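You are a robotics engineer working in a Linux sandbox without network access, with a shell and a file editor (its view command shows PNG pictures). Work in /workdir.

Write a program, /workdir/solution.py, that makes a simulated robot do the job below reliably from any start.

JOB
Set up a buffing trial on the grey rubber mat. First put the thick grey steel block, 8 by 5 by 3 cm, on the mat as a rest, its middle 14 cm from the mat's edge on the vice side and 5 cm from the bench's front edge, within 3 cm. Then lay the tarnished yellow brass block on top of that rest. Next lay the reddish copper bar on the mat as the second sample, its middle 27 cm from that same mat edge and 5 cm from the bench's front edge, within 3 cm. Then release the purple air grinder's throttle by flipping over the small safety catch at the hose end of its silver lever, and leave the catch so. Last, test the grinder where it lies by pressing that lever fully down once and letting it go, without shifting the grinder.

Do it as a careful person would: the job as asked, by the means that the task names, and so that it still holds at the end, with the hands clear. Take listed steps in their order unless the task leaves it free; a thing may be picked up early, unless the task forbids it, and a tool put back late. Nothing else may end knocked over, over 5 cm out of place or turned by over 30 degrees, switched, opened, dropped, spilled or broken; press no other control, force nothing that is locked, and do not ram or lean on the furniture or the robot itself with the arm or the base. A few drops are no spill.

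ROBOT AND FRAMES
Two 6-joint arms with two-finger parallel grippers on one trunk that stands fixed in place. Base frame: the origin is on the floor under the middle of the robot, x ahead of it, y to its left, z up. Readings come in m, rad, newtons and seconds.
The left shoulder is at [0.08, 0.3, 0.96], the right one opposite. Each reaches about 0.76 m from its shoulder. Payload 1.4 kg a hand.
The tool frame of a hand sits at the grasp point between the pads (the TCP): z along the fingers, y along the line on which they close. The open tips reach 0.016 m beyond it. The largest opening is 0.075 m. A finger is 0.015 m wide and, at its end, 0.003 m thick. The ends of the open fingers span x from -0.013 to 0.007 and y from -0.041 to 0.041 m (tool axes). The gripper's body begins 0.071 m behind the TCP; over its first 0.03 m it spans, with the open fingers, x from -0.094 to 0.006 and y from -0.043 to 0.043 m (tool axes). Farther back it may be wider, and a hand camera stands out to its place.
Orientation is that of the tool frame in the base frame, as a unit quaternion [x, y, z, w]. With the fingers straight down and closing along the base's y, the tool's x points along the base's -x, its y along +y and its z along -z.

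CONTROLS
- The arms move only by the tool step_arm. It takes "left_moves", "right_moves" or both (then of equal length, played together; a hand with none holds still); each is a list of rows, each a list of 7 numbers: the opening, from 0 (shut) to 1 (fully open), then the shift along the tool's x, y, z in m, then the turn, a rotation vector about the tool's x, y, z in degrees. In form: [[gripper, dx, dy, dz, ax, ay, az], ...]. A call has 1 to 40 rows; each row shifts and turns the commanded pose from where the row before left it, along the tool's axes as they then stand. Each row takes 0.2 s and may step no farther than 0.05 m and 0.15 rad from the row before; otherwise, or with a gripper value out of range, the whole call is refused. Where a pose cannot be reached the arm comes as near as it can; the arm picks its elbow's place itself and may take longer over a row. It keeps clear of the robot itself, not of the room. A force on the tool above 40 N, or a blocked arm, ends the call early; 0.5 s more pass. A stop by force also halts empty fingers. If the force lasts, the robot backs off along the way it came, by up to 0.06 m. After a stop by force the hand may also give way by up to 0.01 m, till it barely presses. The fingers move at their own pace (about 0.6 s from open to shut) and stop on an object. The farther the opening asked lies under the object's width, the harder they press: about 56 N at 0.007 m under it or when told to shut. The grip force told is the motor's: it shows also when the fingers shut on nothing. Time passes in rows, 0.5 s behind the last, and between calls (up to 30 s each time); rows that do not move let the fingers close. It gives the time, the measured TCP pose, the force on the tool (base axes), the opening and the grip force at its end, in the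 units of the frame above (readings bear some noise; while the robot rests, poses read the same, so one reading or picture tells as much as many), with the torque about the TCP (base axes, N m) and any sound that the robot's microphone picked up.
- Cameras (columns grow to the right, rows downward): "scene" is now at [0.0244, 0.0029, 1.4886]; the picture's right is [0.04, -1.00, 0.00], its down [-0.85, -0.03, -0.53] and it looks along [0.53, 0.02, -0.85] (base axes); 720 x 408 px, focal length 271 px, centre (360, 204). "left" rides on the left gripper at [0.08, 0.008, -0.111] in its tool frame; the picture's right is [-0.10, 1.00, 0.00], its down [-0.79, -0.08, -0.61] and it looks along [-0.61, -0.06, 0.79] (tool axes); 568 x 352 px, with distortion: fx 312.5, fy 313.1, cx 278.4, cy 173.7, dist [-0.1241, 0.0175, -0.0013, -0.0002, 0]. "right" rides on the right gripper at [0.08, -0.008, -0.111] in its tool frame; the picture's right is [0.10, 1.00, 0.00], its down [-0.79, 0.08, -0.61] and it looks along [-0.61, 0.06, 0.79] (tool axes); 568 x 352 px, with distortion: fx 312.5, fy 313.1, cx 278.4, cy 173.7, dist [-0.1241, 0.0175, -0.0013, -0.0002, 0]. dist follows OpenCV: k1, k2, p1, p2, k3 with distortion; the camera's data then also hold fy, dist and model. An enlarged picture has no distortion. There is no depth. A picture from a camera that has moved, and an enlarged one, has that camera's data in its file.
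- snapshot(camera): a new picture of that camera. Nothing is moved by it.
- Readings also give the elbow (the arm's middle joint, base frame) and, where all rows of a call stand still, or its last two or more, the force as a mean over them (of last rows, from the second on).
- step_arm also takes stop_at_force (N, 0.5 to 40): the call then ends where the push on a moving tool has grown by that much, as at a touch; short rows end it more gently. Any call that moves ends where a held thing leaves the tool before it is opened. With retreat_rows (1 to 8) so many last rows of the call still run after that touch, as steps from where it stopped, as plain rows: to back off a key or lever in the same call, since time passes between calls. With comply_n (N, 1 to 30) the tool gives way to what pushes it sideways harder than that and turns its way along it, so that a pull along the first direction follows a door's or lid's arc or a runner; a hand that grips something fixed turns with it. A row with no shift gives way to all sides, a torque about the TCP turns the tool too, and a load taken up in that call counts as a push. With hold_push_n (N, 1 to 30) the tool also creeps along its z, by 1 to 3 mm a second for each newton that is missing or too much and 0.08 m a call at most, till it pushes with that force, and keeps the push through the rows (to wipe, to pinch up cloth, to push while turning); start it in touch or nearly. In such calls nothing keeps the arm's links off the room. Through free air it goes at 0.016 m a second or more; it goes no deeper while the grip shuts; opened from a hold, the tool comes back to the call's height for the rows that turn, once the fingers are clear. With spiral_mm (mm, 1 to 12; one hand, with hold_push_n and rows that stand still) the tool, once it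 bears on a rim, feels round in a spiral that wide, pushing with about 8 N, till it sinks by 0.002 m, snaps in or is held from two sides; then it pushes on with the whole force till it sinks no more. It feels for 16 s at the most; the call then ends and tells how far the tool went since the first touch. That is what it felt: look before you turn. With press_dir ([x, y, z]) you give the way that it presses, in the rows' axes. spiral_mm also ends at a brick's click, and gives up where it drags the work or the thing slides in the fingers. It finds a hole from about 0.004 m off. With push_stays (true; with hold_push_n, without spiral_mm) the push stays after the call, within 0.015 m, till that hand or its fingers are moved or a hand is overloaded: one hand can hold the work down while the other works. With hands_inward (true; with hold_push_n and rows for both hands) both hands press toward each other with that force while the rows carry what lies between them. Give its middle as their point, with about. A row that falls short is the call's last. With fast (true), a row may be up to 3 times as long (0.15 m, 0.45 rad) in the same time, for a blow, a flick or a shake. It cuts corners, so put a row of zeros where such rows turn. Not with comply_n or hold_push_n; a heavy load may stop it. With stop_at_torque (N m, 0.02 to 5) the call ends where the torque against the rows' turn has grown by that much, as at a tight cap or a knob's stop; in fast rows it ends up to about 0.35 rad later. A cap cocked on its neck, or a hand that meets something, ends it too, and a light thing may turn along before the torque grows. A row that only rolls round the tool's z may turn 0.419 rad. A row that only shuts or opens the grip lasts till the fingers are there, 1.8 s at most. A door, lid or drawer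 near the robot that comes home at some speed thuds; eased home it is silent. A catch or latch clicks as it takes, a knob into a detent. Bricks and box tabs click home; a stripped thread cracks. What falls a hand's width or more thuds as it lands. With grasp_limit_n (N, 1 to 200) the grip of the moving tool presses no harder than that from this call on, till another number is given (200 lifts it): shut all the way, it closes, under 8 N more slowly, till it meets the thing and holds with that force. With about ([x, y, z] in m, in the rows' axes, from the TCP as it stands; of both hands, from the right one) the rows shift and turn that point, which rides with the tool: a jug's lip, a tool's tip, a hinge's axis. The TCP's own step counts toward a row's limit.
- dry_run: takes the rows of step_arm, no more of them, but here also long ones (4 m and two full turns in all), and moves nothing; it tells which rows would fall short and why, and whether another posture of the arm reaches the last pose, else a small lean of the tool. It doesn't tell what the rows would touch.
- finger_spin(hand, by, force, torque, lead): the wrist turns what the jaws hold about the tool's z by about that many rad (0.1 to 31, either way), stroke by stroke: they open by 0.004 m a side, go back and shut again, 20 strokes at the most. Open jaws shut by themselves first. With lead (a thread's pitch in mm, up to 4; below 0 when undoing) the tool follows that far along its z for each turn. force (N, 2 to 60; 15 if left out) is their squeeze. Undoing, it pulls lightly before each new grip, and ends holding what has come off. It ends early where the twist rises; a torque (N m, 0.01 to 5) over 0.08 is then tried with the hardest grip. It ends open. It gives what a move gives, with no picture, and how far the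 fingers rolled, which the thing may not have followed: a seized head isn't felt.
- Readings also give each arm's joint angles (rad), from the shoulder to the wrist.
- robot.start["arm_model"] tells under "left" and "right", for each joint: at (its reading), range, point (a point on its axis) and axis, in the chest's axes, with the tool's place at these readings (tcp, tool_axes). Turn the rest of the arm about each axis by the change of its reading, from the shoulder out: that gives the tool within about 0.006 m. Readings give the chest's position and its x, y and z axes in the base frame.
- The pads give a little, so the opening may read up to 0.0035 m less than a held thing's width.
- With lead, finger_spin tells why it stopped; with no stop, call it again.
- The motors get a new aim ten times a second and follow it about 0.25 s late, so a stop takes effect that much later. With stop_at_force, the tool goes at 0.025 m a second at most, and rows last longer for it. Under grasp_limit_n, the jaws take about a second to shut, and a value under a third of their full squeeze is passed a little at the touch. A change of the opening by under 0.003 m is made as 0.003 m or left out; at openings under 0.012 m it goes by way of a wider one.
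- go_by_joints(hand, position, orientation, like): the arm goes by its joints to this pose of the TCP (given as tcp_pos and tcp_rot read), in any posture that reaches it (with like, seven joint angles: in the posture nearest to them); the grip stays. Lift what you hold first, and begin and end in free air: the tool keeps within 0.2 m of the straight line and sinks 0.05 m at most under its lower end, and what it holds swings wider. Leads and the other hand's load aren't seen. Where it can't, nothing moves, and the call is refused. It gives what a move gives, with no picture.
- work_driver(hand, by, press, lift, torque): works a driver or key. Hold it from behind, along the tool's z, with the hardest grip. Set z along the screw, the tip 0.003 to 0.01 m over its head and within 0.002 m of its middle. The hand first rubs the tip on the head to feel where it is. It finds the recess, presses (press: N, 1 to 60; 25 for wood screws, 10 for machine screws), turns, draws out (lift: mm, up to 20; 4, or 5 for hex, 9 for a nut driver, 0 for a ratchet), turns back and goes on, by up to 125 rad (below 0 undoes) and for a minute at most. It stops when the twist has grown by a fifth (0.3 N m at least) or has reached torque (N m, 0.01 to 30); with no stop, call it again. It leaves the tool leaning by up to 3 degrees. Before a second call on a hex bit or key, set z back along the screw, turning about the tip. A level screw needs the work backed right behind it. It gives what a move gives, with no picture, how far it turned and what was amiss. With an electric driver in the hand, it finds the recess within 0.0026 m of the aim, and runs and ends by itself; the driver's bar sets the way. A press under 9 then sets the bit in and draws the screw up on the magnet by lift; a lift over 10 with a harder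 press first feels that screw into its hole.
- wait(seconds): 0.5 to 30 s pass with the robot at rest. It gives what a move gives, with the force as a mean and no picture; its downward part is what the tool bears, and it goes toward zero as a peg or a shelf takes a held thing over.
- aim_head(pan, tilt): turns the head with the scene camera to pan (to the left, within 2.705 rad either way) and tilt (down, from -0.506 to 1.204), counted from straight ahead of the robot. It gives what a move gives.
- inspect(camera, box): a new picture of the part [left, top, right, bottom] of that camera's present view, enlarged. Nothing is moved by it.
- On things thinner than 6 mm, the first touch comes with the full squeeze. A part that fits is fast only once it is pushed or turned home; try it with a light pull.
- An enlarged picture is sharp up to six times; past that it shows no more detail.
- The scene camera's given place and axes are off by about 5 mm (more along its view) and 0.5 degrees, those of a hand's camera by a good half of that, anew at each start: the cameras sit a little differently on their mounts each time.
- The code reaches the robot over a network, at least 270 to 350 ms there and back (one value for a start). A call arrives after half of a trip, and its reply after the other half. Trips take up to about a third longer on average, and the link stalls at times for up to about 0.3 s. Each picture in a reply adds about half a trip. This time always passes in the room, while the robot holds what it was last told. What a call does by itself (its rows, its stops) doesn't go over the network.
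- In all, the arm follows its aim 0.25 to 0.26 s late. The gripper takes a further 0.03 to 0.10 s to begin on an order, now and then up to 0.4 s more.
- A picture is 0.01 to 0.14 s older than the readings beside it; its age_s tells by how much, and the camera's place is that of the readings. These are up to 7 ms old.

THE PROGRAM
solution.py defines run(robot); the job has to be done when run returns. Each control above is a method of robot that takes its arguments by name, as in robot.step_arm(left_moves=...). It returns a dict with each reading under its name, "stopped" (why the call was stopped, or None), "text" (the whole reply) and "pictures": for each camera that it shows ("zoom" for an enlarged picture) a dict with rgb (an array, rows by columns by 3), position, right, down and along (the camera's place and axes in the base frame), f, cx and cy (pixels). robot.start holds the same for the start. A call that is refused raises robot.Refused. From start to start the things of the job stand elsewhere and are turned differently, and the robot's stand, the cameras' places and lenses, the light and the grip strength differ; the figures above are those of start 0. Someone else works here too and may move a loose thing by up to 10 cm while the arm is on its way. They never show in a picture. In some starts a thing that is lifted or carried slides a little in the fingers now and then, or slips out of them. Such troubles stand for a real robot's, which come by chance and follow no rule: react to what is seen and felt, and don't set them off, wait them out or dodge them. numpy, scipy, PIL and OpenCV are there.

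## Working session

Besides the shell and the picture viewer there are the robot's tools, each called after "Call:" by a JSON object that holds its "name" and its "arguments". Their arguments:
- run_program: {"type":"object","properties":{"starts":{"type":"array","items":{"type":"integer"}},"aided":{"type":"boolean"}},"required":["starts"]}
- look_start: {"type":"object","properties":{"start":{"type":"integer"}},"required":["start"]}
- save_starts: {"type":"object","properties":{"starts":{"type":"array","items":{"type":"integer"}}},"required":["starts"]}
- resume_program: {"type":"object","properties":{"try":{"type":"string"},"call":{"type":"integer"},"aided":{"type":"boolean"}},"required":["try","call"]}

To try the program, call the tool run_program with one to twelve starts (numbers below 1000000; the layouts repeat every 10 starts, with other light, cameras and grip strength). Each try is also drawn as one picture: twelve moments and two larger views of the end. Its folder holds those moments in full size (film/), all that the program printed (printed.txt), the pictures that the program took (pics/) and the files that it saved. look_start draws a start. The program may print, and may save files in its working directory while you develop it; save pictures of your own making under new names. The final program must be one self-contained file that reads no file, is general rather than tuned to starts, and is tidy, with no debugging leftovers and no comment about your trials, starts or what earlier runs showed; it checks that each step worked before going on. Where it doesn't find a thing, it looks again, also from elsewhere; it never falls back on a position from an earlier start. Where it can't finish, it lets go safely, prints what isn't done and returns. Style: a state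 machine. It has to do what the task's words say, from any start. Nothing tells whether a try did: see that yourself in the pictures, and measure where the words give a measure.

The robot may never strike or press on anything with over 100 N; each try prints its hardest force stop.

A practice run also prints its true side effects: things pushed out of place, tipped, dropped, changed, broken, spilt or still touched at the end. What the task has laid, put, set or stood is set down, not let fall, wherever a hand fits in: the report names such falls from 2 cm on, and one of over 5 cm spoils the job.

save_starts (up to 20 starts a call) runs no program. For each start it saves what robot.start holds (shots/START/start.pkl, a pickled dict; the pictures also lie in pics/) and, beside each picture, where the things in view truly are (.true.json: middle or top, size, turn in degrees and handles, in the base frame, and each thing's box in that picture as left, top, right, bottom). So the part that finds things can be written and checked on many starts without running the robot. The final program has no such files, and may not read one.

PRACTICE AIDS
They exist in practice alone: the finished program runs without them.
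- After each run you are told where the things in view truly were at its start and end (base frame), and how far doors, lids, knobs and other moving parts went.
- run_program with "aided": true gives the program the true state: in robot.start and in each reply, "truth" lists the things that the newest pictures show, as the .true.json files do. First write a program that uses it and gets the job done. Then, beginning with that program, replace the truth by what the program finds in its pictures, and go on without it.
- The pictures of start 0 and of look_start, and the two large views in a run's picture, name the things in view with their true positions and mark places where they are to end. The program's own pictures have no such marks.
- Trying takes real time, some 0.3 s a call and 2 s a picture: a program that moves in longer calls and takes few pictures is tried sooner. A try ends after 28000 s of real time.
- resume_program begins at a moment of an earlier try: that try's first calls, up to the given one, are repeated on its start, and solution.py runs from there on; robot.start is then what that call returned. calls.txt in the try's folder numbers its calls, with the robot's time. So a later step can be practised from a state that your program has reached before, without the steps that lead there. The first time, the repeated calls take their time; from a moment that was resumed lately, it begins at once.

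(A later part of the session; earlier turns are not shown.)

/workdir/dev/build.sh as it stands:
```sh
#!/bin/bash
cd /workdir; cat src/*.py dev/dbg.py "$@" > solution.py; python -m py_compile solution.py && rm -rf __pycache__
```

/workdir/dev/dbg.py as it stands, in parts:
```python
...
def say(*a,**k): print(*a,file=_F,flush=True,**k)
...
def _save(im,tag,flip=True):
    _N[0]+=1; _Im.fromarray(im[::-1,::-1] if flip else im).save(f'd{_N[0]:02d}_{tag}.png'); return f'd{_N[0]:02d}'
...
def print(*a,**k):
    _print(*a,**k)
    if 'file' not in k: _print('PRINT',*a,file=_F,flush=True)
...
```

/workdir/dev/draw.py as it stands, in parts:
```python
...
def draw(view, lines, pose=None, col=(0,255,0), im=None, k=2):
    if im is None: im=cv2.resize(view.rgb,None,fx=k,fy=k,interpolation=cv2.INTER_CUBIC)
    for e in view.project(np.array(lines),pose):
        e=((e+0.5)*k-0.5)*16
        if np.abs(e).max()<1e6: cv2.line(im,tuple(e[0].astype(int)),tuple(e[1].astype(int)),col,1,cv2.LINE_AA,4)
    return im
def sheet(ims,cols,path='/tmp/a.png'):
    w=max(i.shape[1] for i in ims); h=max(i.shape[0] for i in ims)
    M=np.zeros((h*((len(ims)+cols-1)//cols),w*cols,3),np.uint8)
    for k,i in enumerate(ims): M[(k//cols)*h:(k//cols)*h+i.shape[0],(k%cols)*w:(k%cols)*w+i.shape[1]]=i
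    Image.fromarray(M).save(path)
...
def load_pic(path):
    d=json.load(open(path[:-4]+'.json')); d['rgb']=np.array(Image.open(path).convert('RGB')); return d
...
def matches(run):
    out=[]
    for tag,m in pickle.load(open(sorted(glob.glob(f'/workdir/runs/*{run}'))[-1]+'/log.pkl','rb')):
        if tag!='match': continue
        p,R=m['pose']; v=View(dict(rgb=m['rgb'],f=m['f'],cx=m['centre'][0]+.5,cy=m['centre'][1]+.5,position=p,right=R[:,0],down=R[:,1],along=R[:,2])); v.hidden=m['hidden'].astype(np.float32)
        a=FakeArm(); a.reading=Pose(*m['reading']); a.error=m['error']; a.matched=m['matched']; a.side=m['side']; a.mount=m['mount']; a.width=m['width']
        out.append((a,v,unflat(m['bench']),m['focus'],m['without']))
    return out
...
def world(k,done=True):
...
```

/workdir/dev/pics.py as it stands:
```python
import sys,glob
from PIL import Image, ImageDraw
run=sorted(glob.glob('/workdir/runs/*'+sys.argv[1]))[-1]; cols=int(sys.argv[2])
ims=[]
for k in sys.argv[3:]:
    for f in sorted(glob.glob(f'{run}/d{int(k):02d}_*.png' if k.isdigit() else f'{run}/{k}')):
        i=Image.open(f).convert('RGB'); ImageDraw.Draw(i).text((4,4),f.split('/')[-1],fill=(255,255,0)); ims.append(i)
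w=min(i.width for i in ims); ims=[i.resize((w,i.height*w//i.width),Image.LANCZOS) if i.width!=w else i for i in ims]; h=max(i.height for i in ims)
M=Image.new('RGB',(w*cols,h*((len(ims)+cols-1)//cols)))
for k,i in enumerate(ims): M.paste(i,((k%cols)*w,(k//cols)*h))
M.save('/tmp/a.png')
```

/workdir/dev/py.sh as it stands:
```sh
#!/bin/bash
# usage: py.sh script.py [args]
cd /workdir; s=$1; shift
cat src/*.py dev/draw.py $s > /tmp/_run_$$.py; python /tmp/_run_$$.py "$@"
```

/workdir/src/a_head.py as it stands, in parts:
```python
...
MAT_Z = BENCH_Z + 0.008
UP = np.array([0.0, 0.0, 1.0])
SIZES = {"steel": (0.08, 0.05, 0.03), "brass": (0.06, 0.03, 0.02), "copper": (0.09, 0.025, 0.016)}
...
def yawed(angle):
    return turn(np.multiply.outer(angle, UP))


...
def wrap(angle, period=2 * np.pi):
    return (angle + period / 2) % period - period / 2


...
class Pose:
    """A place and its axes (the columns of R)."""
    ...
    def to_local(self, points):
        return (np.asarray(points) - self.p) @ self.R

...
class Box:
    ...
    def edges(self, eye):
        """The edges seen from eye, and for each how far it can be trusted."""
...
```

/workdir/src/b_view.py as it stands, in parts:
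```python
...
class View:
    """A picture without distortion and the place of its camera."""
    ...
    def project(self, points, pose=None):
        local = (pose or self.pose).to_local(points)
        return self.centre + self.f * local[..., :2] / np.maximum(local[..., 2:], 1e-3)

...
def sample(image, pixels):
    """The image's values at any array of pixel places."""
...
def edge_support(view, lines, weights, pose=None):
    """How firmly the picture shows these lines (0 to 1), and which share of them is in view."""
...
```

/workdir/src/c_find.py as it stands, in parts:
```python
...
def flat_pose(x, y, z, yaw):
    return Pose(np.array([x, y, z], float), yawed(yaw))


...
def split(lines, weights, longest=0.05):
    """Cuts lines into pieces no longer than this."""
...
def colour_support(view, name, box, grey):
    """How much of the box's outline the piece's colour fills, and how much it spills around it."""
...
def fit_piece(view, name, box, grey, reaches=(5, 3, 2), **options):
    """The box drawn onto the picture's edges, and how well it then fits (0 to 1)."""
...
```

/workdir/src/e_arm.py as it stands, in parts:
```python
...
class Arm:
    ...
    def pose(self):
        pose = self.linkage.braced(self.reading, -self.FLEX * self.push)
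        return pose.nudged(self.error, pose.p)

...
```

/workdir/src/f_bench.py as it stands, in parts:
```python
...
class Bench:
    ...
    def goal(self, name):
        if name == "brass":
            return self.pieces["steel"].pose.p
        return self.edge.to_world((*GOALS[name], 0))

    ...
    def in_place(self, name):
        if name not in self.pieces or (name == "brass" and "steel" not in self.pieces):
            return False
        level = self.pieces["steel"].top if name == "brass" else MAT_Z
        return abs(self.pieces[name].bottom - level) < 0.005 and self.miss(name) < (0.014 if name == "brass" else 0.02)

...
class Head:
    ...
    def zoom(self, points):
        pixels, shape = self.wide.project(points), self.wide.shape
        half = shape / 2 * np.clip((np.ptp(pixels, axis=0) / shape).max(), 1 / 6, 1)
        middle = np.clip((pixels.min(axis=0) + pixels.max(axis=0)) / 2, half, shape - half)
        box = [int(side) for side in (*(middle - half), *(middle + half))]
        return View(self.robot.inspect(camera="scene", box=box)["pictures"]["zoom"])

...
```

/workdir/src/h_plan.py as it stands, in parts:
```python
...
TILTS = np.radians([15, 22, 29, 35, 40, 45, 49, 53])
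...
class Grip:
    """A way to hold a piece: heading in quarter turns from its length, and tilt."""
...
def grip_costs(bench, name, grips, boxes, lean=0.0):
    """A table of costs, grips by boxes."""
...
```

View /tmp/b.png

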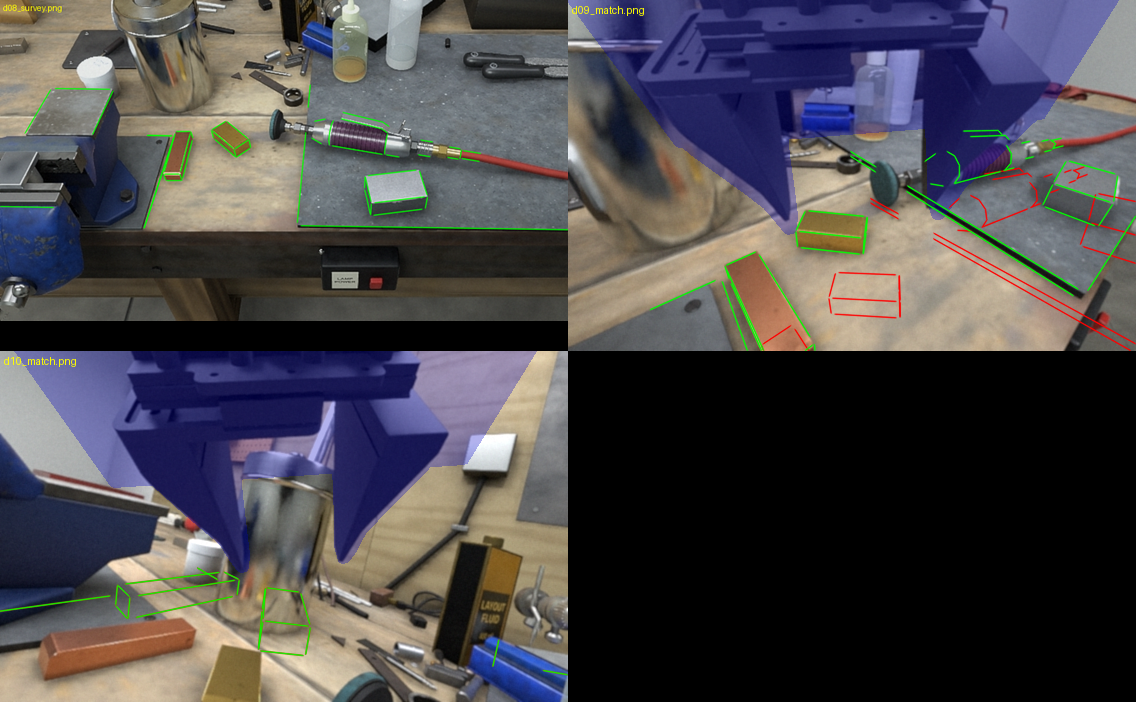

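View /tmp/a.png

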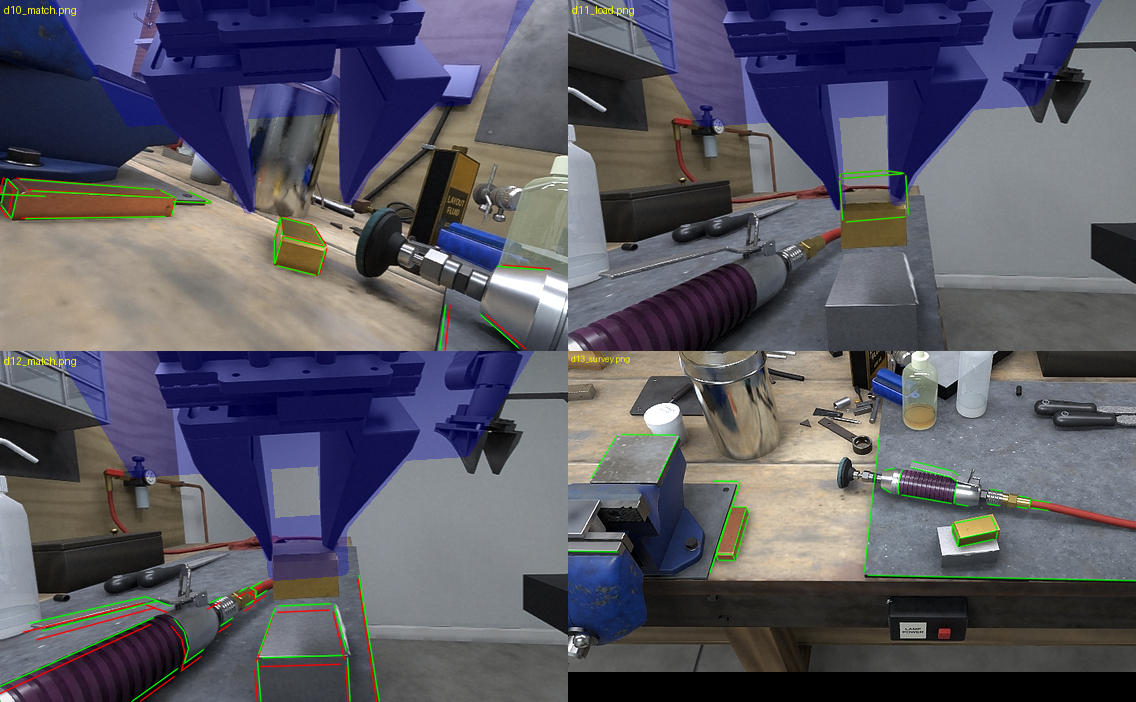

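```bash
cd /workdir; grep -A14 "^PLAN brass left q 3" runs/026_start31/log.txt | head -16| cut -c1-220; echo; grep -A22 "^MATCH d10" runs/026_start3/log.txt | cut -c1-200; ls runs/026_start31/pics | tr '\n' ' ' | cut -c1-900
```

```text
PLAN brass left q 3 tilt 29 lean 6 to [60. 60. 10.] 30 4s
 t113.7 l set_opening<look_out n1 p[ 197.9  500.2 1048.7] lag[0.8 1.7 2.3][ 0.1  0.1 -0.1] w74.9  T[622. 182. 890.]
 t119.9 l follow<travel n22 p[ 573.3  212.5 1016.1] lag[ 3.2 -0.6  4.5][-0.4 -0.8 -0.1] w74.9  T[622. 182. 890.]
MATCH d09 True firm 0.89 err [-21.8   6.8 -50.3][ 2.2 12.3 -1. ] 1.7s
REFIND brass (array([ 0.6, -0.1, -0. ]), np.float64(-0.3), np.float64(0.96))
PLAN brass left q 0 tilt 45 lean -12 to [  51.6 -138.3   48. ] -67 3s
 t126.2 l set_opening<reach n1 p[559.2 207.7 981.5] lag[16.2 -2.2  6.7][-0.7 -3.6 -0.1] w52.0  T[622. 182. 890.]
 t130.3 l follow<travel n14 p[582.1 152.  952.6] lag[ 4.4 -1.2 10.3][-0.6 -1.  -0.2] w52.0  T[622. 182. 890.]
MATCH d10 False firm 0.53 err [-21.8   6.8 -50.3][ 2.2 12.3 -1. ] 1.0s
PRINT reach: the hand's picture does not match the bench
 t133.0 l relax<recover n2 p[580.2 152.6 948.2] lag[ 2.5 -0.6  5.9][-0.5 -0.5 -0.2] w52.0  T[622. 182. 890.]
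 t135.3 l follow<clear n7 p[551.1 134.9 994.5] lag[ 1.5  1.7 -0.2][ 0.1  0.3 -0.2] w52.0  T[622. 182. 890.]
 t141.9 l follow<travel n24 p[ 170.   495.3 1010.7] lag[-0.  -0.   1.1][-0.3  0.2  0. ] w52.0  T[622. 182. 890.]
    confirm steel 0.69 [-0.1 -0.1  0. ]
    confirm steel 0.71 [ 0.1  0.8 -0. ]

MATCH d10 True firm 0.96 err [-9.2  1.7  4.7][-0.1 -1.8  0.1] 1.1s
REFIND brass (array([0.2, 0.4, 0. ]), np.float64(0.3), np.float64(0.95))
 t137.1 l close_in<approach n7 p[581.7 157.2 927.1] lag[-1.3 -0.5  0.6][-0.4 -0.2 -0.2] w52.1  T[618. 163. 890.]
 t139.2 l close_in<approach n6 p[599.3 164.5 907.3] lag[-1.2  0.1 -0.4][ 0.1  0.  -0.1] w52.1  T[618. 163. 890.]
 t140.4 l close_in<approach n2 p[604.4 166.3 904.1] lag[-1.8  0.3  0.2][0.3 0.2 0.1] w52.1  T[618. 163. 890.]
 t142.1 l set_opening<grip n1 p[608.4 166.7 910.7] lag[2.2 0.7 6.8][ 0.3 -0.9  0.2] w29.3  T[624. 161. 894.]
 t150.2 l lift<grip n36 p[608.9 166.4 922.4] lag[-1.3 -0.3 -1.9][-0.2 -0.1 -0. ] w29.3  T[622. 166. 903.]
 t157.2 l follow<travel n28 p[482.  -36.9 988.7] lag[-0.4  1.7  0.3][-0.3  0.   0.1] w29.3  T[492. -47. 967.]
LOAD d11 [0. 0. 0.] [0. 0. 0.] 0.16
MATCH d12 True firm 0.88 err [-7.9  3.1  0.9][ 0.5 -1.7  0.2] 1.3s
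 t161.4 l close_in<lay n7 p[489.8 -68.1 963.7] lag[-0.6  1.8  0.7][-0.  -0.   0.2] w29.3  T[498. -80. 945.]
 t163.1 l close_in<settle n2 p[490.5 -69.1 956.8] lag[-0.1  0.9  0.6][-0.2 -0.1  0. ] w29.3  T[499. -82. 938.]
 t166.4 l relax<lay n12 p[496.4 -74.8 946.2] lag[ 5.8 -5.3 14.3][-2.5 -2.3 -0.2] w29.3  T[504. -89. 929.]
 t167.7 l set_opening<let_go n1 p[490.7 -70.7 934.4] lag[ 0.1 -1.2  2.5][-0.9 -0.1  0. ] w52.1  T[503. -89. 928.]
 t169.8 l follow<clear n6 p[482.3 -33.6 974.1] lag[ 0.9  0.  -4.5][0.2 0.3 0.1] w52.1  T[503. -89. 928.]
 t176.9 l follow<travel n25 p[ 183.3  490.7 1059.2] lag[-0.8 -0.8 -1.8][-0.3  0.2  0.3] w52.1  T[503. -89. 928.]
    confirm steel 0.48 [-0.6 -0.2 -0. ]
    confirm steel 0.41 [-1.4 -0.8  0. ]
    confirm steel 0.39 [0.7 0.  0. ]
    confirm steel 0.54 [ 0.4 -0.6  0. ]
    confirm steel 0.51 [-0.6 -0.   0. ]
    confirm steel 0.5 [-0.3 -0.   0. ]
    confirm steel 0.46 [-0.6  1.   0. ]
000_left.json 000_left.png 000_right.json 000_right.png 000_scene.json 000_scene.png 005_zoom.json 005_zoom.png 010_zoom.json 010_zoom.png 012_scene.json 012_scene.png 013_zoom.json 013_zoom.png 014_zoom.json 014_zoom.png 015_zoom.json 015_zoom.png 016_zoom.json 016_zoom.png 017_zoom.json 017_zoom.png 019_zoom.json 019_zoom.png 020_zoom.json 020_zoom.png 025_zoom.json 025_zoom.png 029_zoom.json 029_zoom.png 038_zoom.json 038_zoom.png 050_zoom.json 050_zoom.png 051_zoom.json 051_zoom.png 052_zoom.json 052_zoom.png 053_zoom.json 053_zoom.png 054_zoom.json 054_zoom.png 056_zoom.json 056_zoom.png 057_zoom.json 057_zoom.png 058_zoom.json 058_zoom.png 060_zoom.json 060_zoom.png 061_zoom.json 061_zoom.png 062_zoom.json 062_zoom.png 067_zoom.json 067_zoom.png 071_zoom.json 071_zoom.png 077_zoom.json 077_zoom.png 078_zoom.json 078_zoom.png 079_zoom.json 079_zoom.png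 080_zoom.json 080_zoom.png 081
```

```bash
cd /workdir; sed -n 63,72p runs/026_start31/calls.txt; python - <<'EOF'
import json
for n in ('067','071'):
    d=json.load(open(f'/workdir/runs/026_start31/pics/{n}_zoom.json')); print(d)
EOF
cat > /tmp/e1.py <<'EOF'
def experiment(robot):
    def show(r): say(*[l for l in r['text'].split('\n') if not l.startswith(('right','chest','head'))],sep=' | ')
    show(robot.start)
    for k in range(3):
        p=robot.snapshot(camera='left')['pictures']['left']; _save(p['rgb'],'h'); say(p['position'],p['along'],p.get('age_s'))
        show(robot.wait(seconds=0.5))
    p=robot.snapshot(camera='scene')['pictures']['scene']; _save(p['rgb'],'s',False)
EOF
dev/build.sh /tmp/e1.py
```

```text
63 147.4 s inspect
64 149.8 s inspect
65 150.4 s inspect
66 152.9 s inspect
67 153.5 s inspect
68 154.1 s inspect
69 154.8 s inspect
70 160.2 s step_arm
71 166.8 s step_arm
72 167.2 s inspect
{'position': [0.4694, 0.2771, 1.0828], 'right': [0.6046, 0.7938, 0.0663], 'down': [0.2302, -0.2538, 0.9395], 'along': [0.7626, -0.5528, -0.3361], 'f': 262.7, 'cx': 276.6, 'cy': 171.7, 'age_s': 0.023}
{'position': [0.4969, 0.0578, 1.0015], 'right': [-0.6061, 0.7282, -0.3199], 'down': [-0.2301, 0.2244, 0.9469], 'along': [0.7613, 0.6475, 0.0315], 'f': 262.7, 'cx': 276.6, 'cy': 171.7, 'age_s': 0.047}
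```

```bash
cd /workdir; grep -n "119.9\|126.2\|120\." runs/026_start31/calls.txt; sed -n 52,58p runs/026_start31/calls.txt
```

```text
51:51 119.9 s step_arm
52:52 120.3 s inspect
53:53 126.2 s step_arm
52 120.3 s inspect
53 126.2 s step_arm
54 130.3 s step_arm
55 130.6 s inspect
56 133.0 s step_arm
57 135.3 s step_arm
58 141.9 s step_arm
```

Call:
{"name": "resume_program", "arguments": {"try": "026_start31", "call": 51, "aided": false}}

```text
start 31: the program ran to its end; ended at 127 s after 7 calls; force stops 0; side effects: none; picture: runs/029_start31/film.png
truly, at the start (base frame, m): rough steel block middle [0.488, 0.159, 0.895], turned -40.0 degrees; rubber bench mat top [0.525, -0.21, 0.888], turned -90.0 degrees; tarnished brass block middle [0.622, 0.182, 0.89], turned 45.0 degrees; tarnished copper bar middle [0.588, 0.26, 0.888], turned 0.0 degrees; throttle lever middle [0.601, -0.049, 0.942], turned to -0.0 degrees (shut 0.0, open 10.0); vice jaw middle [0.418, 0.388, 0.955], slid to -0.0004 (shut -0.036, open 0.07); vice handle middle [0.324, 0.388, 0.933], turned to -39.4 degrees (shut 0.0, open 360.0); air hose coupler middle [0.58, -0.147, 0.908], turned -12.0 degrees; coupler locking sleeve middle [0.584, -0.126, 0.908], slid to -0.0 (shut 0.0, open 0.005); fine buffing disc middle [0.635, 0.107, 0.909], turned -12.0 degrees; grinder spindle middle [0.631, 0.086, 0.909], turned to 0.0 degrees (shut 0.0, open 360.0); lamp power switch middle [0.429, -0.05, 0.767], turned to 14.0 degrees (shut -14.0, open 14.0); rubber bench mat middle [0.681, -0.294, 0.884], turned -91.0 degrees; air die grinder middle [0.602, -0.043, 0.912], turned -12.0 degrees; steel bushing middle [0.725, 0.088, 0.888], turned -90.0 degrees; stainless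 rag can middle [0.75, 0.29, 0.971], turned -90.0 degrees
truly, at the end (base frame, m): rough steel block middle [0.502, -0.074, 0.903], turned -82.0 degrees; rubber bench mat top [0.525, -0.21, 0.888], turned -90.0 degrees; tarnished brass block middle [0.622, 0.182, 0.89], turned 45.0 degrees; tarnished copper bar middle [0.588, 0.26, 0.888], turned 0.0 degrees; throttle safety catch middle [0.593, -0.087, 0.948], turned to -0.0 degrees (shut 0.0, open 65.0); throttle lever middle [0.601, -0.049, 0.942], turned to -0.0 degrees (shut 0.0, open 10.0); fine buffing disc middle [0.635, 0.107, 0.909], turned -12.0 degrees; grinder spindle middle [0.631, 0.086, 0.909], turned to 0.0 degrees (shut 0.0, open 360.0); rag can lid middle [0.75, 0.29, 1.064], turned -90.0 degrees; stainless rag can middle [0.75, 0.29, 0.971], turned -90.0 degrees; steel bushing middle [0.725, 0.088, 0.888], turned -90.0 degrees; vice jaw middle [0.418, 0.388, 0.955], slid to -0.0004 (shut -0.036, open 0.07); drilled steel strap middle [0.771, 0.133, 0.881], turned -129.0 degrees; steel offcut middle [0.79, 0.192, 0.882], turned -120.0 degrees; air die grinder middle [0.602, -0.043, 0.912], turned -12.0 degrees; centre drill middle [0.798, 0.125, 0.883], turned -105.0 degrees
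truly, parts that move: throttle lever turns from 0 (shut) to 10 (open) degrees: -0 at the start, -0 to -0 on the way, -0 at the end; vice jaw slides from -36 (shut) to 70 (open) mm: -0.4 at the start, -0.4 to -0.4 on the way, -0.4 at the end; vice handle turns from 0 (shut) to 360 (open) degrees: -39.4 at the start, -39.4 to -39.4 on the way, -39.4 at the end; coupler locking sleeve slides from 0 (shut) to 5 (open) mm: -0 at the start, -0 to -0 on the way, -0 at the end; grinder spindle turns from 0 (shut) to 360 (open) degrees: 0 at the start, 0 to 0 on the way, 0 at the end; lamp power switch turns from -14 (shut) to 14 (open) degrees: 14 at the start, 14 to 14 on the way, 14 at the end; throttle safety catch turns from 0 (shut) to 65 (open) degrees: -0 at the start, -0 to -0 on the way, -0 at the end
```

```bash
cd /workdir; cat $(ls -d runs/* | tail -1)/log.txt | cut -c1-520; python dev/pics.py start31 2 1 2 3 4
```

```text
clock: 119.9 | left_tcp_pos: [0.568, 0.2024, 1.0295] | left_tcp_rot: [0.271, 0.924, -0.075, 0.259] | left_ft_force: [-10.3, 2.1, -4.6] | left_ft_torque: [-0.03, -0.07, -0.04] | left_width: 0.0749 | left_finger_force: 0.2 | left_joint angles: [0.152, 0.831, 0.0, 0.48, 1.325, 1.36, -0.363] | left_elbow: [0.2719, 0.2671, 1.138] | left joints allow a turn about the tool's z of: [1.745, -2.443]
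[0.5 0.3 1.1] [ 0.8 -0.6 -0.3] 0.023
clock: 121.9 | left_tcp_pos: [0.5737, 0.2017, 1.0309] | left_tcp_rot: [0.272, 0.921, -0.074, 0.271] | left_ft_force: [-9.4, 1.6, -4.1] | left_mean force: [-9.12, 1.31, -5.63] | left_ft_torque: [-0.05, -0.32, -0.03] | left_width: 0.0749 | left_finger_force: 0.1 | left_joint angles: [0.152, 0.831, 0.0, 0.483, 1.297, 1.36, -0.365] | left_elbow: [0.2719, 0.268, 1.1381]
[0.5 0.3 1.1] [ 0.8 -0.6 -0.3] 0.041
clock: 123.9 | left_tcp_pos: [0.5737, 0.2016, 1.0309] | left_tcp_rot: [0.272, 0.921, -0.074, 0.271] | left_ft_force: [-9.1, 1.6, -5.3] | left_mean force: [-9.04, 1.41, -5.17] | left_ft_torque: [-0.12, -0.33, -0.03] | left_width: 0.0749 | left_finger_force: 0.1 | left_joint angles: [0.152, 0.831, 0.0, 0.482, 1.297, 1.36, -0.365] | left_elbow: [0.2719, 0.268, 1.1381]
[0.5 0.3 1.1] [ 0.8 -0.6 -0.3] 0.025
clock: 125.9 | left_tcp_pos: [0.5738, 0.2016, 1.031] | left_tcp_rot: [0.272, 0.921, -0.074, 0.271] | left_ft_force: [-8.7, 0.6, -4.9] | left_mean force: [-8.91, 1.22, -4.96] | left_ft_torque: [-0.07, -0.35, -0.03] | left_width: 0.0749 | left_finger_force: 0.0 | left_joint angles: [0.152, 0.831, 0.0, 0.482, 1.297, 1.36, -0.365] | left_elbow: [0.2719, 0.268, 1.1381]
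```

View /tmp/a.png

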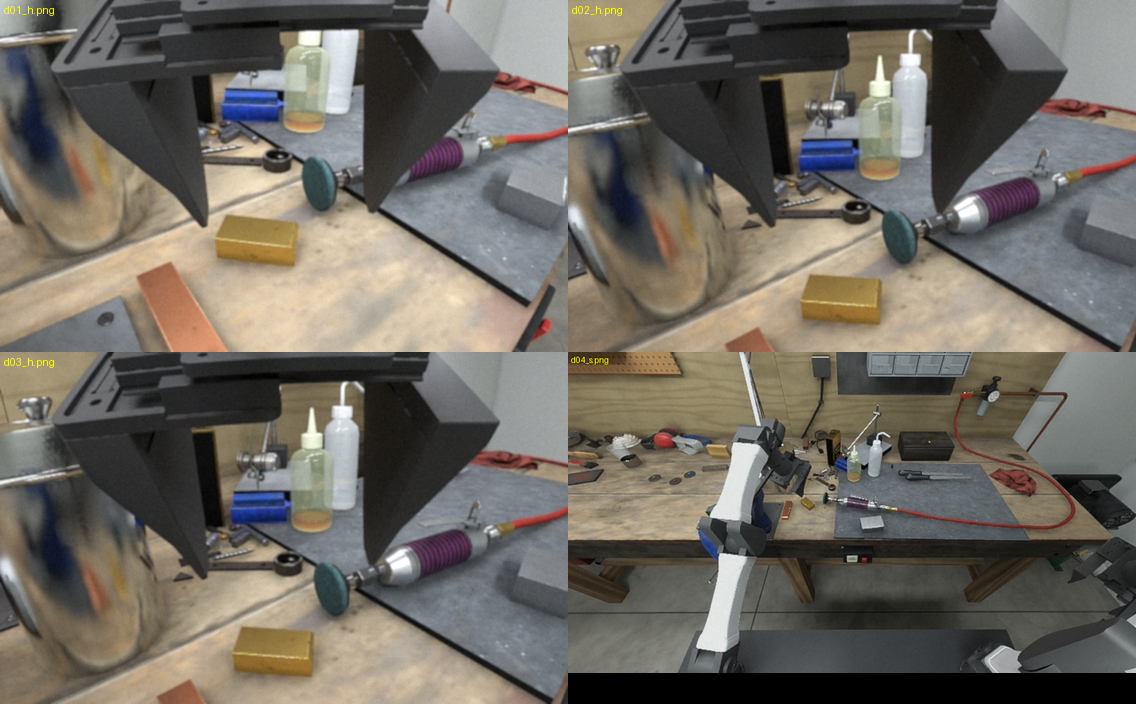

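```bash
cd /workdir; for f in runs/029_start31/pics/*left.json; do echo $f; cat $f | tr -d '\n ' | cut -c1-230; echo; done; python - <<'EOF'
import json,glob
for f in sorted(glob.glob('/workdir/runs/026_start31/pics/0[5-9]*.json')):
    d=json.load(open(f))
    if d['position'][2]<1.3: print(f[-13:],d['position'],d['along'],d['age_s'])
EOF
ls runs/029_start31 runs/029_start31/film
```

```text
runs/029_start31/pics/069_left.json
{"position":[0.4692,0.2772,1.0827],"right":[0.6048,0.7937,0.0662],"down":[0.2302,-0.2538,0.9395],"along":[0.7625,-0.553,-0.3361],"f":312.5,"cx":278.4,"cy":173.7,"fy":313.1,"dist":[-0.1241,0.0175,-0.0013,-0.0002,0],"model":"radial"

runs/029_start31/pics/071_left.json
{"position":[0.4698,0.2772,1.0818],"right":[0.6051,0.7935,0.0652],"down":[0.2319,-0.2541,0.9389],"along":[0.7616,-0.5531,-0.3378],"f":312.5,"cx":278.4,"cy":173.7,"fy":313.1,"dist":[-0.1241,0.0175,-0.0013,-0.0002,0],"model":"radial

runs/029_start31/pics/073_left.json
{"position":[0.4699,0.2771,1.0818],"right":[0.6052,0.7934,0.0654],"down":[0.2316,-0.2541,0.939],"along":[0.7617,-0.5532,-0.3375],"f":312.5,"cx":278.4,"cy":173.7,"fy":313.1,"dist":[-0.1241,0.0175,-0.0013,-0.0002,0],"model":"radial"

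067_zoom.json [0.4694, 0.2771, 1.0828] [0.7626, -0.5528, -0.3361] 0.023
071_zoom.json [0.4969, 0.0578, 1.0015] [0.7613, 0.6475, 0.0315] 0.047
092_zoom.json [0.4536, 0.0614, 1.0649] [0.8649, 0.4914, -0.1021] 0.032
runs/029_start31:
calls.txt
d01_h.png
d02_h.png
d03_h.png
d04_s.png
film
film.png
log.pkl
log.txt
pics
printed.txt
solution.py

runs/029_start31/film:
00_0s.png
01_18s.png
02_24s.png
03_37s.png
04_51s.png
05_58s.png
06_74s.png
07_84s.png
08_101s.png
09_114s.png
10_120s.png
11_127s.png
```

View /workdir/runs/029_start31/film.png

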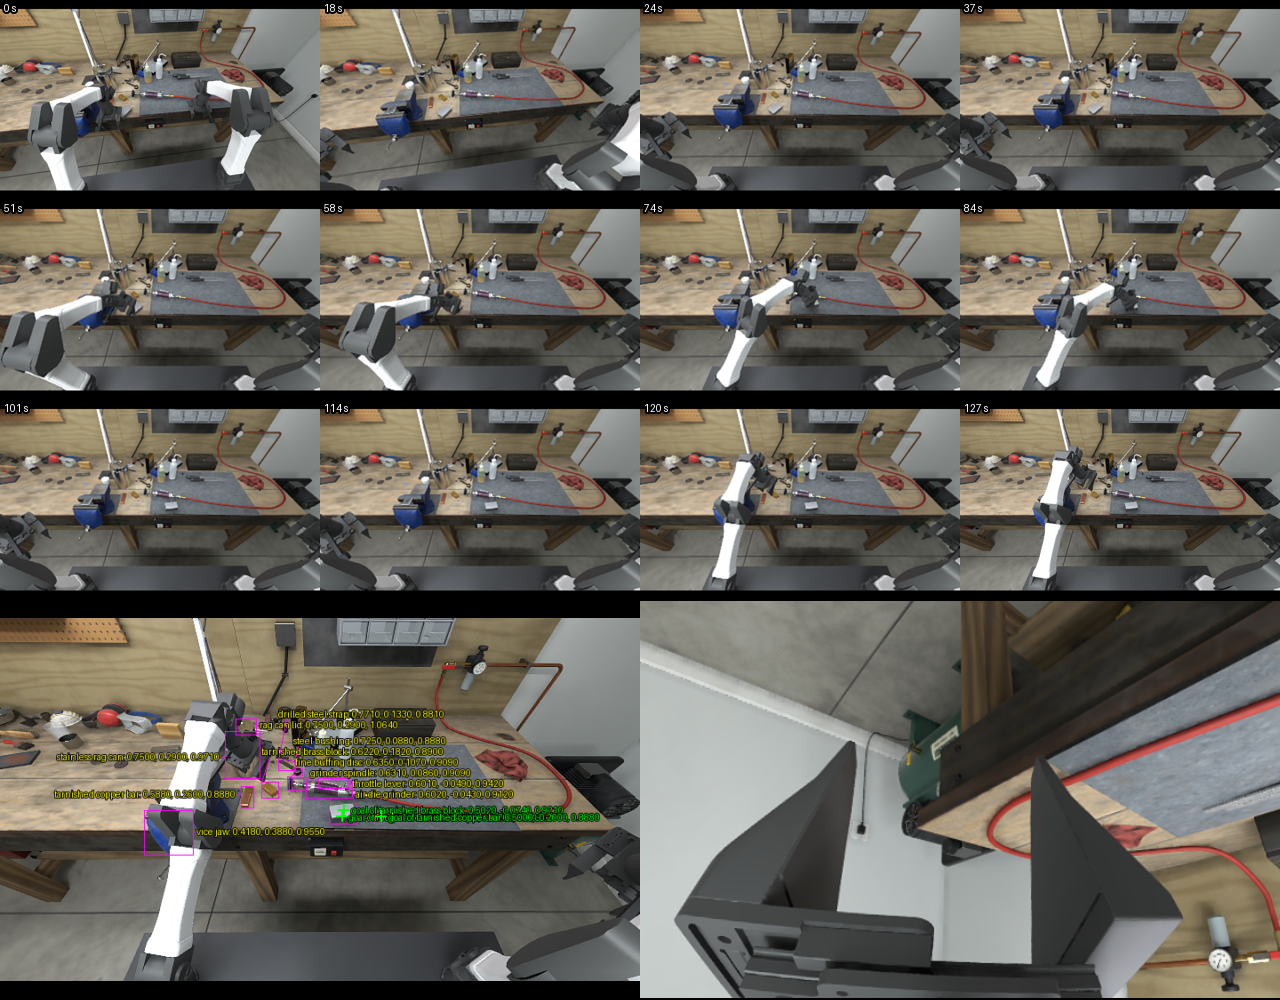

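```bash
cd /workdir; cat > /tmp/t1.py <<'EOF'
for k in range(10):
  b,arms=world(k,False)
  for name in SIZES:
    src=b.pieces[name]
    grips=[Grip(arm,q,t) for arm in arms for q in range(4) for t in TILTS if src.size[1-q%2]<0.063]
    out=[]
    for label,opts in (('0',[(0,0)]),('lean12',[(0,l) for l in (-12,-6,6,12)]),('lean20',[(0,-20),(0,20)]),('skew12',[(s,0) for s in (-12,-6,6,12)]),('skew20',[(20,0),(-20,0)]),('skew30',[(30,0),(-30,0)]),('mix',[(s,l) for s in (-15,15) for l in (-8,8)])):
        best=(np.inf,)
        for s,l in opts:
            box=Box(Pose(src.pose.p,yawed(src.pose.yaw+np.radians(s))),src.size)
            c=grip_costs(b,name,grips,[box],np.radians(l))[:,0]-(np.radians(l)/0.1)**2
            if c.min()<best[0]: g=grips[c.argmin()]; best=(c.min(),g.arm.side[0],g.quarter,round(np.degrees(g.tilt)))
        out.append(label+':%.1f'%best[0]+''.join(map(str,best[1:3])))
    if not float(out[0][2:].split('l')[0].split('r')[0])<1.5: print(k,name,b.edge.to_local(src.pose.p)[:2],round(np.degrees(wrap(src.pose.yaw,np.pi))),*out)
    size=src.size
    b.pieces[name]=Box(flat_pose(*b.goal(name)[:2],(MAT_Z if name!='brass' else b.pieces['steel'].top)+size[2]/2,np.pi/2),size)
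EOF
dev/py.sh /tmp/t1.py
```

```text
0 brass [0.205 0.101] -59 0:14.2l2 lean12:3.2l2 lean20:3.2l3 skew12:5.9l2 skew20:2.1l2 skew30:1.5l2 mix:1.1l2
0 copper [0.108 0.191] 0 0:1.8l0 lean12:1.0l0 lean20:0.6l0 skew12:1.5l0 skew20:1.2l0 skew30:1.2l0 mix:0.9l0
1 brass [0.172 0.116] 45 0:13.2l3 lean12:2.0l0 lean20:0.0l0 skew12:1.3l3 skew20:2.0l3 skew30:2.2l3 mix:1.3l3
1 copper [0.138 0.194] 0 0:3.1l0 lean12:1.7l0 lean20:1.1l0 skew12:2.1l0 skew20:1.9l0 skew30:1.6l0 mix:1.3l0
2 brass [0.156 0.092] 0 0:7.5l2 lean12:2.5l2 lean20:1.5l1 skew12:3.5l2 skew20:2.2l2 skew30:0.7l2 mix:2.2l2
3 brass [0.168 0.097] 36 0:inf lean12:3.3l3 lean20:1.0l3 skew12:2.0l3 skew20:3.9l3 skew30:8.0l0 mix:1.6l3
3 copper [0.079 0.2  ] 0 0:8.1l0 lean12:6.4l0 lean20:5.1l0 skew12:6.9l0 skew20:6.3l0 skew30:5.3l0 mix:5.8l0
4 copper [0.144 0.202] 0 0:3.4l0 lean12:2.3l0 lean20:1.3l0 skew12:2.3l0 skew20:5.4l0 skew30:4.8l0 mix:0.6l0
5 copper [0.078 0.202] 0 0:inf lean12:8.1l0 lean20:6.7l0 skew12:8.8l0 skew20:8.1l0 skew30:7.0l0 mix:7.4l0
6 steel [0.048 0.087] -85 0:5.4l0 lean12:2.0l0 lean20:0.6l0 skew12:2.8l0 skew20:2.1l0 skew30:0.8l0 mix:1.2l0
6 copper [0.114 0.195] 0 0:4.1l0 lean12:2.8l0 lean20:2.1l0 skew12:3.3l0 skew20:2.9l0 skew30:2.3l0 mix:2.5l0
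7 brass [0.162 0.102] -82 0:inf lean12:0.1l2 lean20:0.3l2 skew12:3.2l2 skew20:3.5l2 skew30:2.0l2 mix:0.2l2
7 copper [0.086 0.199] 0 0:7.2l0 lean12:5.5l0 lean20:4.4l0 skew12:6.1l0 skew20:5.5l0 skew30:4.6l0 mix:5.0l0
8 steel [0.04  0.101] 80 0:inf lean12:0.0l2 lean20:0.1l2 skew12:1.2l2 skew20:0.0l2 skew30:0.0l2 mix:0.0l2
8 brass [0.137 0.105] 64 0:2.3l1 lean12:1.1l1 lean20:0.0l2 skew12:2.0l1 skew20:2.5l1 skew30:1.0l2 mix:0.9l2
9 brass [0.188 0.096] -15 0:6.0l0 lean12:0.4l0 lean20:0.3l0 skew12:2.8l0 skew20:2.1l0 skew30:3.0l0 mix:0.3l0
9 copper [0.141 0.204] 0 0:5.4l0 lean12:4.6l0 lean20:2.9l0 skew12:6.4l0 skew20:7.3l0 skew30:6.2l0 mix:3.5l0
```

```bash
cd /workdir; cat > /tmp/t1.py <<'EOF'
ims=[]
for run in ('025_start0','026_start3','026_start31','026_start32','026_start5'):
    ms=matches(run); seen=set()
    benches=[m[2] for m in ms]
    for f in sorted(glob.glob(f'/workdir/runs/{run}/pics/*zoom.json')):
        d=json.load(open(f))
        if d['position'][2]<1.3 or d['f']<1500: continue
        v=View(load_pic(f[:-5]+'.png'))
        for bi,b in enumerate(benches):
            if 'steel' not in b.pieces: continue
            s=b.pieces['steel']; key=(tuple(np.round(s.pose.p*30)),b.in_place('brass'))
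            if np.linalg.norm(v.project(s.pose.p)-v.shape/2)>25 or key in seen: continue
            box,fit=fit_piece(v,'steel',s,b.grey,(12,6,3))
            box,fit=fit_piece(v,'steel',box,b.grey,(4,3,2))
            if fit<0.45: continue
            seen.add(key)
            L,w=box.edges(v.pose.p)
            print(run,f[-13:-10],'fit %.2f'%fit,np.round(edge_support(v,L,w),2),np.round(colour_support(v,'steel',box,b.grey),2),np.round([edge_support(v,L[i:i+1],w[i:i+1])[0] for i in range(len(L))],2),'top',sample(v.tones,v.project(box.pose.p+0.015*UP)[None])[0,1:]-b.grey)
            im=draw(v,L,k=1); c=v.project(box.pose.p).astype(int); ims.append(im[max(c[1]-110,0):c[1]+110,max(c[0]-140,0):c[0]+140]); break
sheet(ims,4)
EOF
dev/py.sh /tmp/t1.py
```

```text
025_start0 017 fit 0.93 [0.93 1.  ] [0.75 0.  ] [0.93 0.93 0.96 0.94 0.96 0.96 0.67 0.94 0.94] top [0.0379 0.0262]
025_start0 052 fit 0.72 [0.72 1.  ] [0.66 0.48] [0.98 0.47 0.98 0.22 0.99 0.99 0.46 0.79 0.87] top [0.0464 0.0618]
025_start0 053 fit 0.73 [0.73 1.  ] [0.66 0.47] [0.98 0.47 0.98 0.28 0.99 0.99 0.45 0.79 0.86] top [0.0476 0.0622]
026_start3 017 fit 0.70 [0.7 1. ] [0.88 0.  ] [0.89 0.24 0.34 0.89 0.99 0.91 0.86 0.85 0.54] top [0.0367 0.0171]
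026_start3 059 fit 0.68 [0.68 1.  ] [0.91 0.58] [0.98 0.27 0.98 0.35 0.99 0.99 0.33 0.81 0.9 ] top [0.0424 0.026 ]
026_start31 017 fit 0.88 [0.88 1.  ] [0.75 0.  ] [0.91 0.89 0.97 0.89 0.94 0.98 0.38 0.87 0.87] top [0.0352 0.0148]
026_start31 052 fit 0.69 [0.69 1.  ] [0.89 0.56] [0.96 0.4  0.97 0.28 0.98 0.98 0.25 0.74 0.79] top [0.0344 0.0039]
026_start32 017 fit 0.72 [0.72 1.  ] [0.79 0.  ] [0.21 0.98 0.68 0.79 0.99 0.97 0.67 0.96 0.8 ] top [0.0274 0.0263]
026_start32 058 fit 0.70 [0.7 1. ] [0.85 0.58] [0.94 0.27 0.99 0.54 0.99 0.98 0.36 0.81 0.84] top [0.0207 0.0152]
026_start32 059 fit 0.69 [0.69 1.  ] [0.85 0.58] [0.94 0.26 0.99 0.5  0.99 0.98 0.36 0.82 0.85] top [0.0216 0.0142]
026_start5 017 fit 0.86 [0.86 1.  ] [0.8 0. ] [0.95 0.78 0.77 0.93 0.99 0.9  0.73 0.36 0.81] top [0.0442 0.0161]
026_start5 048 fit 0.90 [0.9 1. ] [0.83 0.01] [0.93 0.9  0.87 0.98 0.99 0.82 0.92 0.45 0.89] top [0.0394 0.014 ]
026_start5 075 fit 0.91 [0.91 1.  ] [0.87 0.01] [0.92 0.91 0.9  0.99 0.99 0.79 0.95 0.66 0.9 ] top [0.031  0.0196]
```

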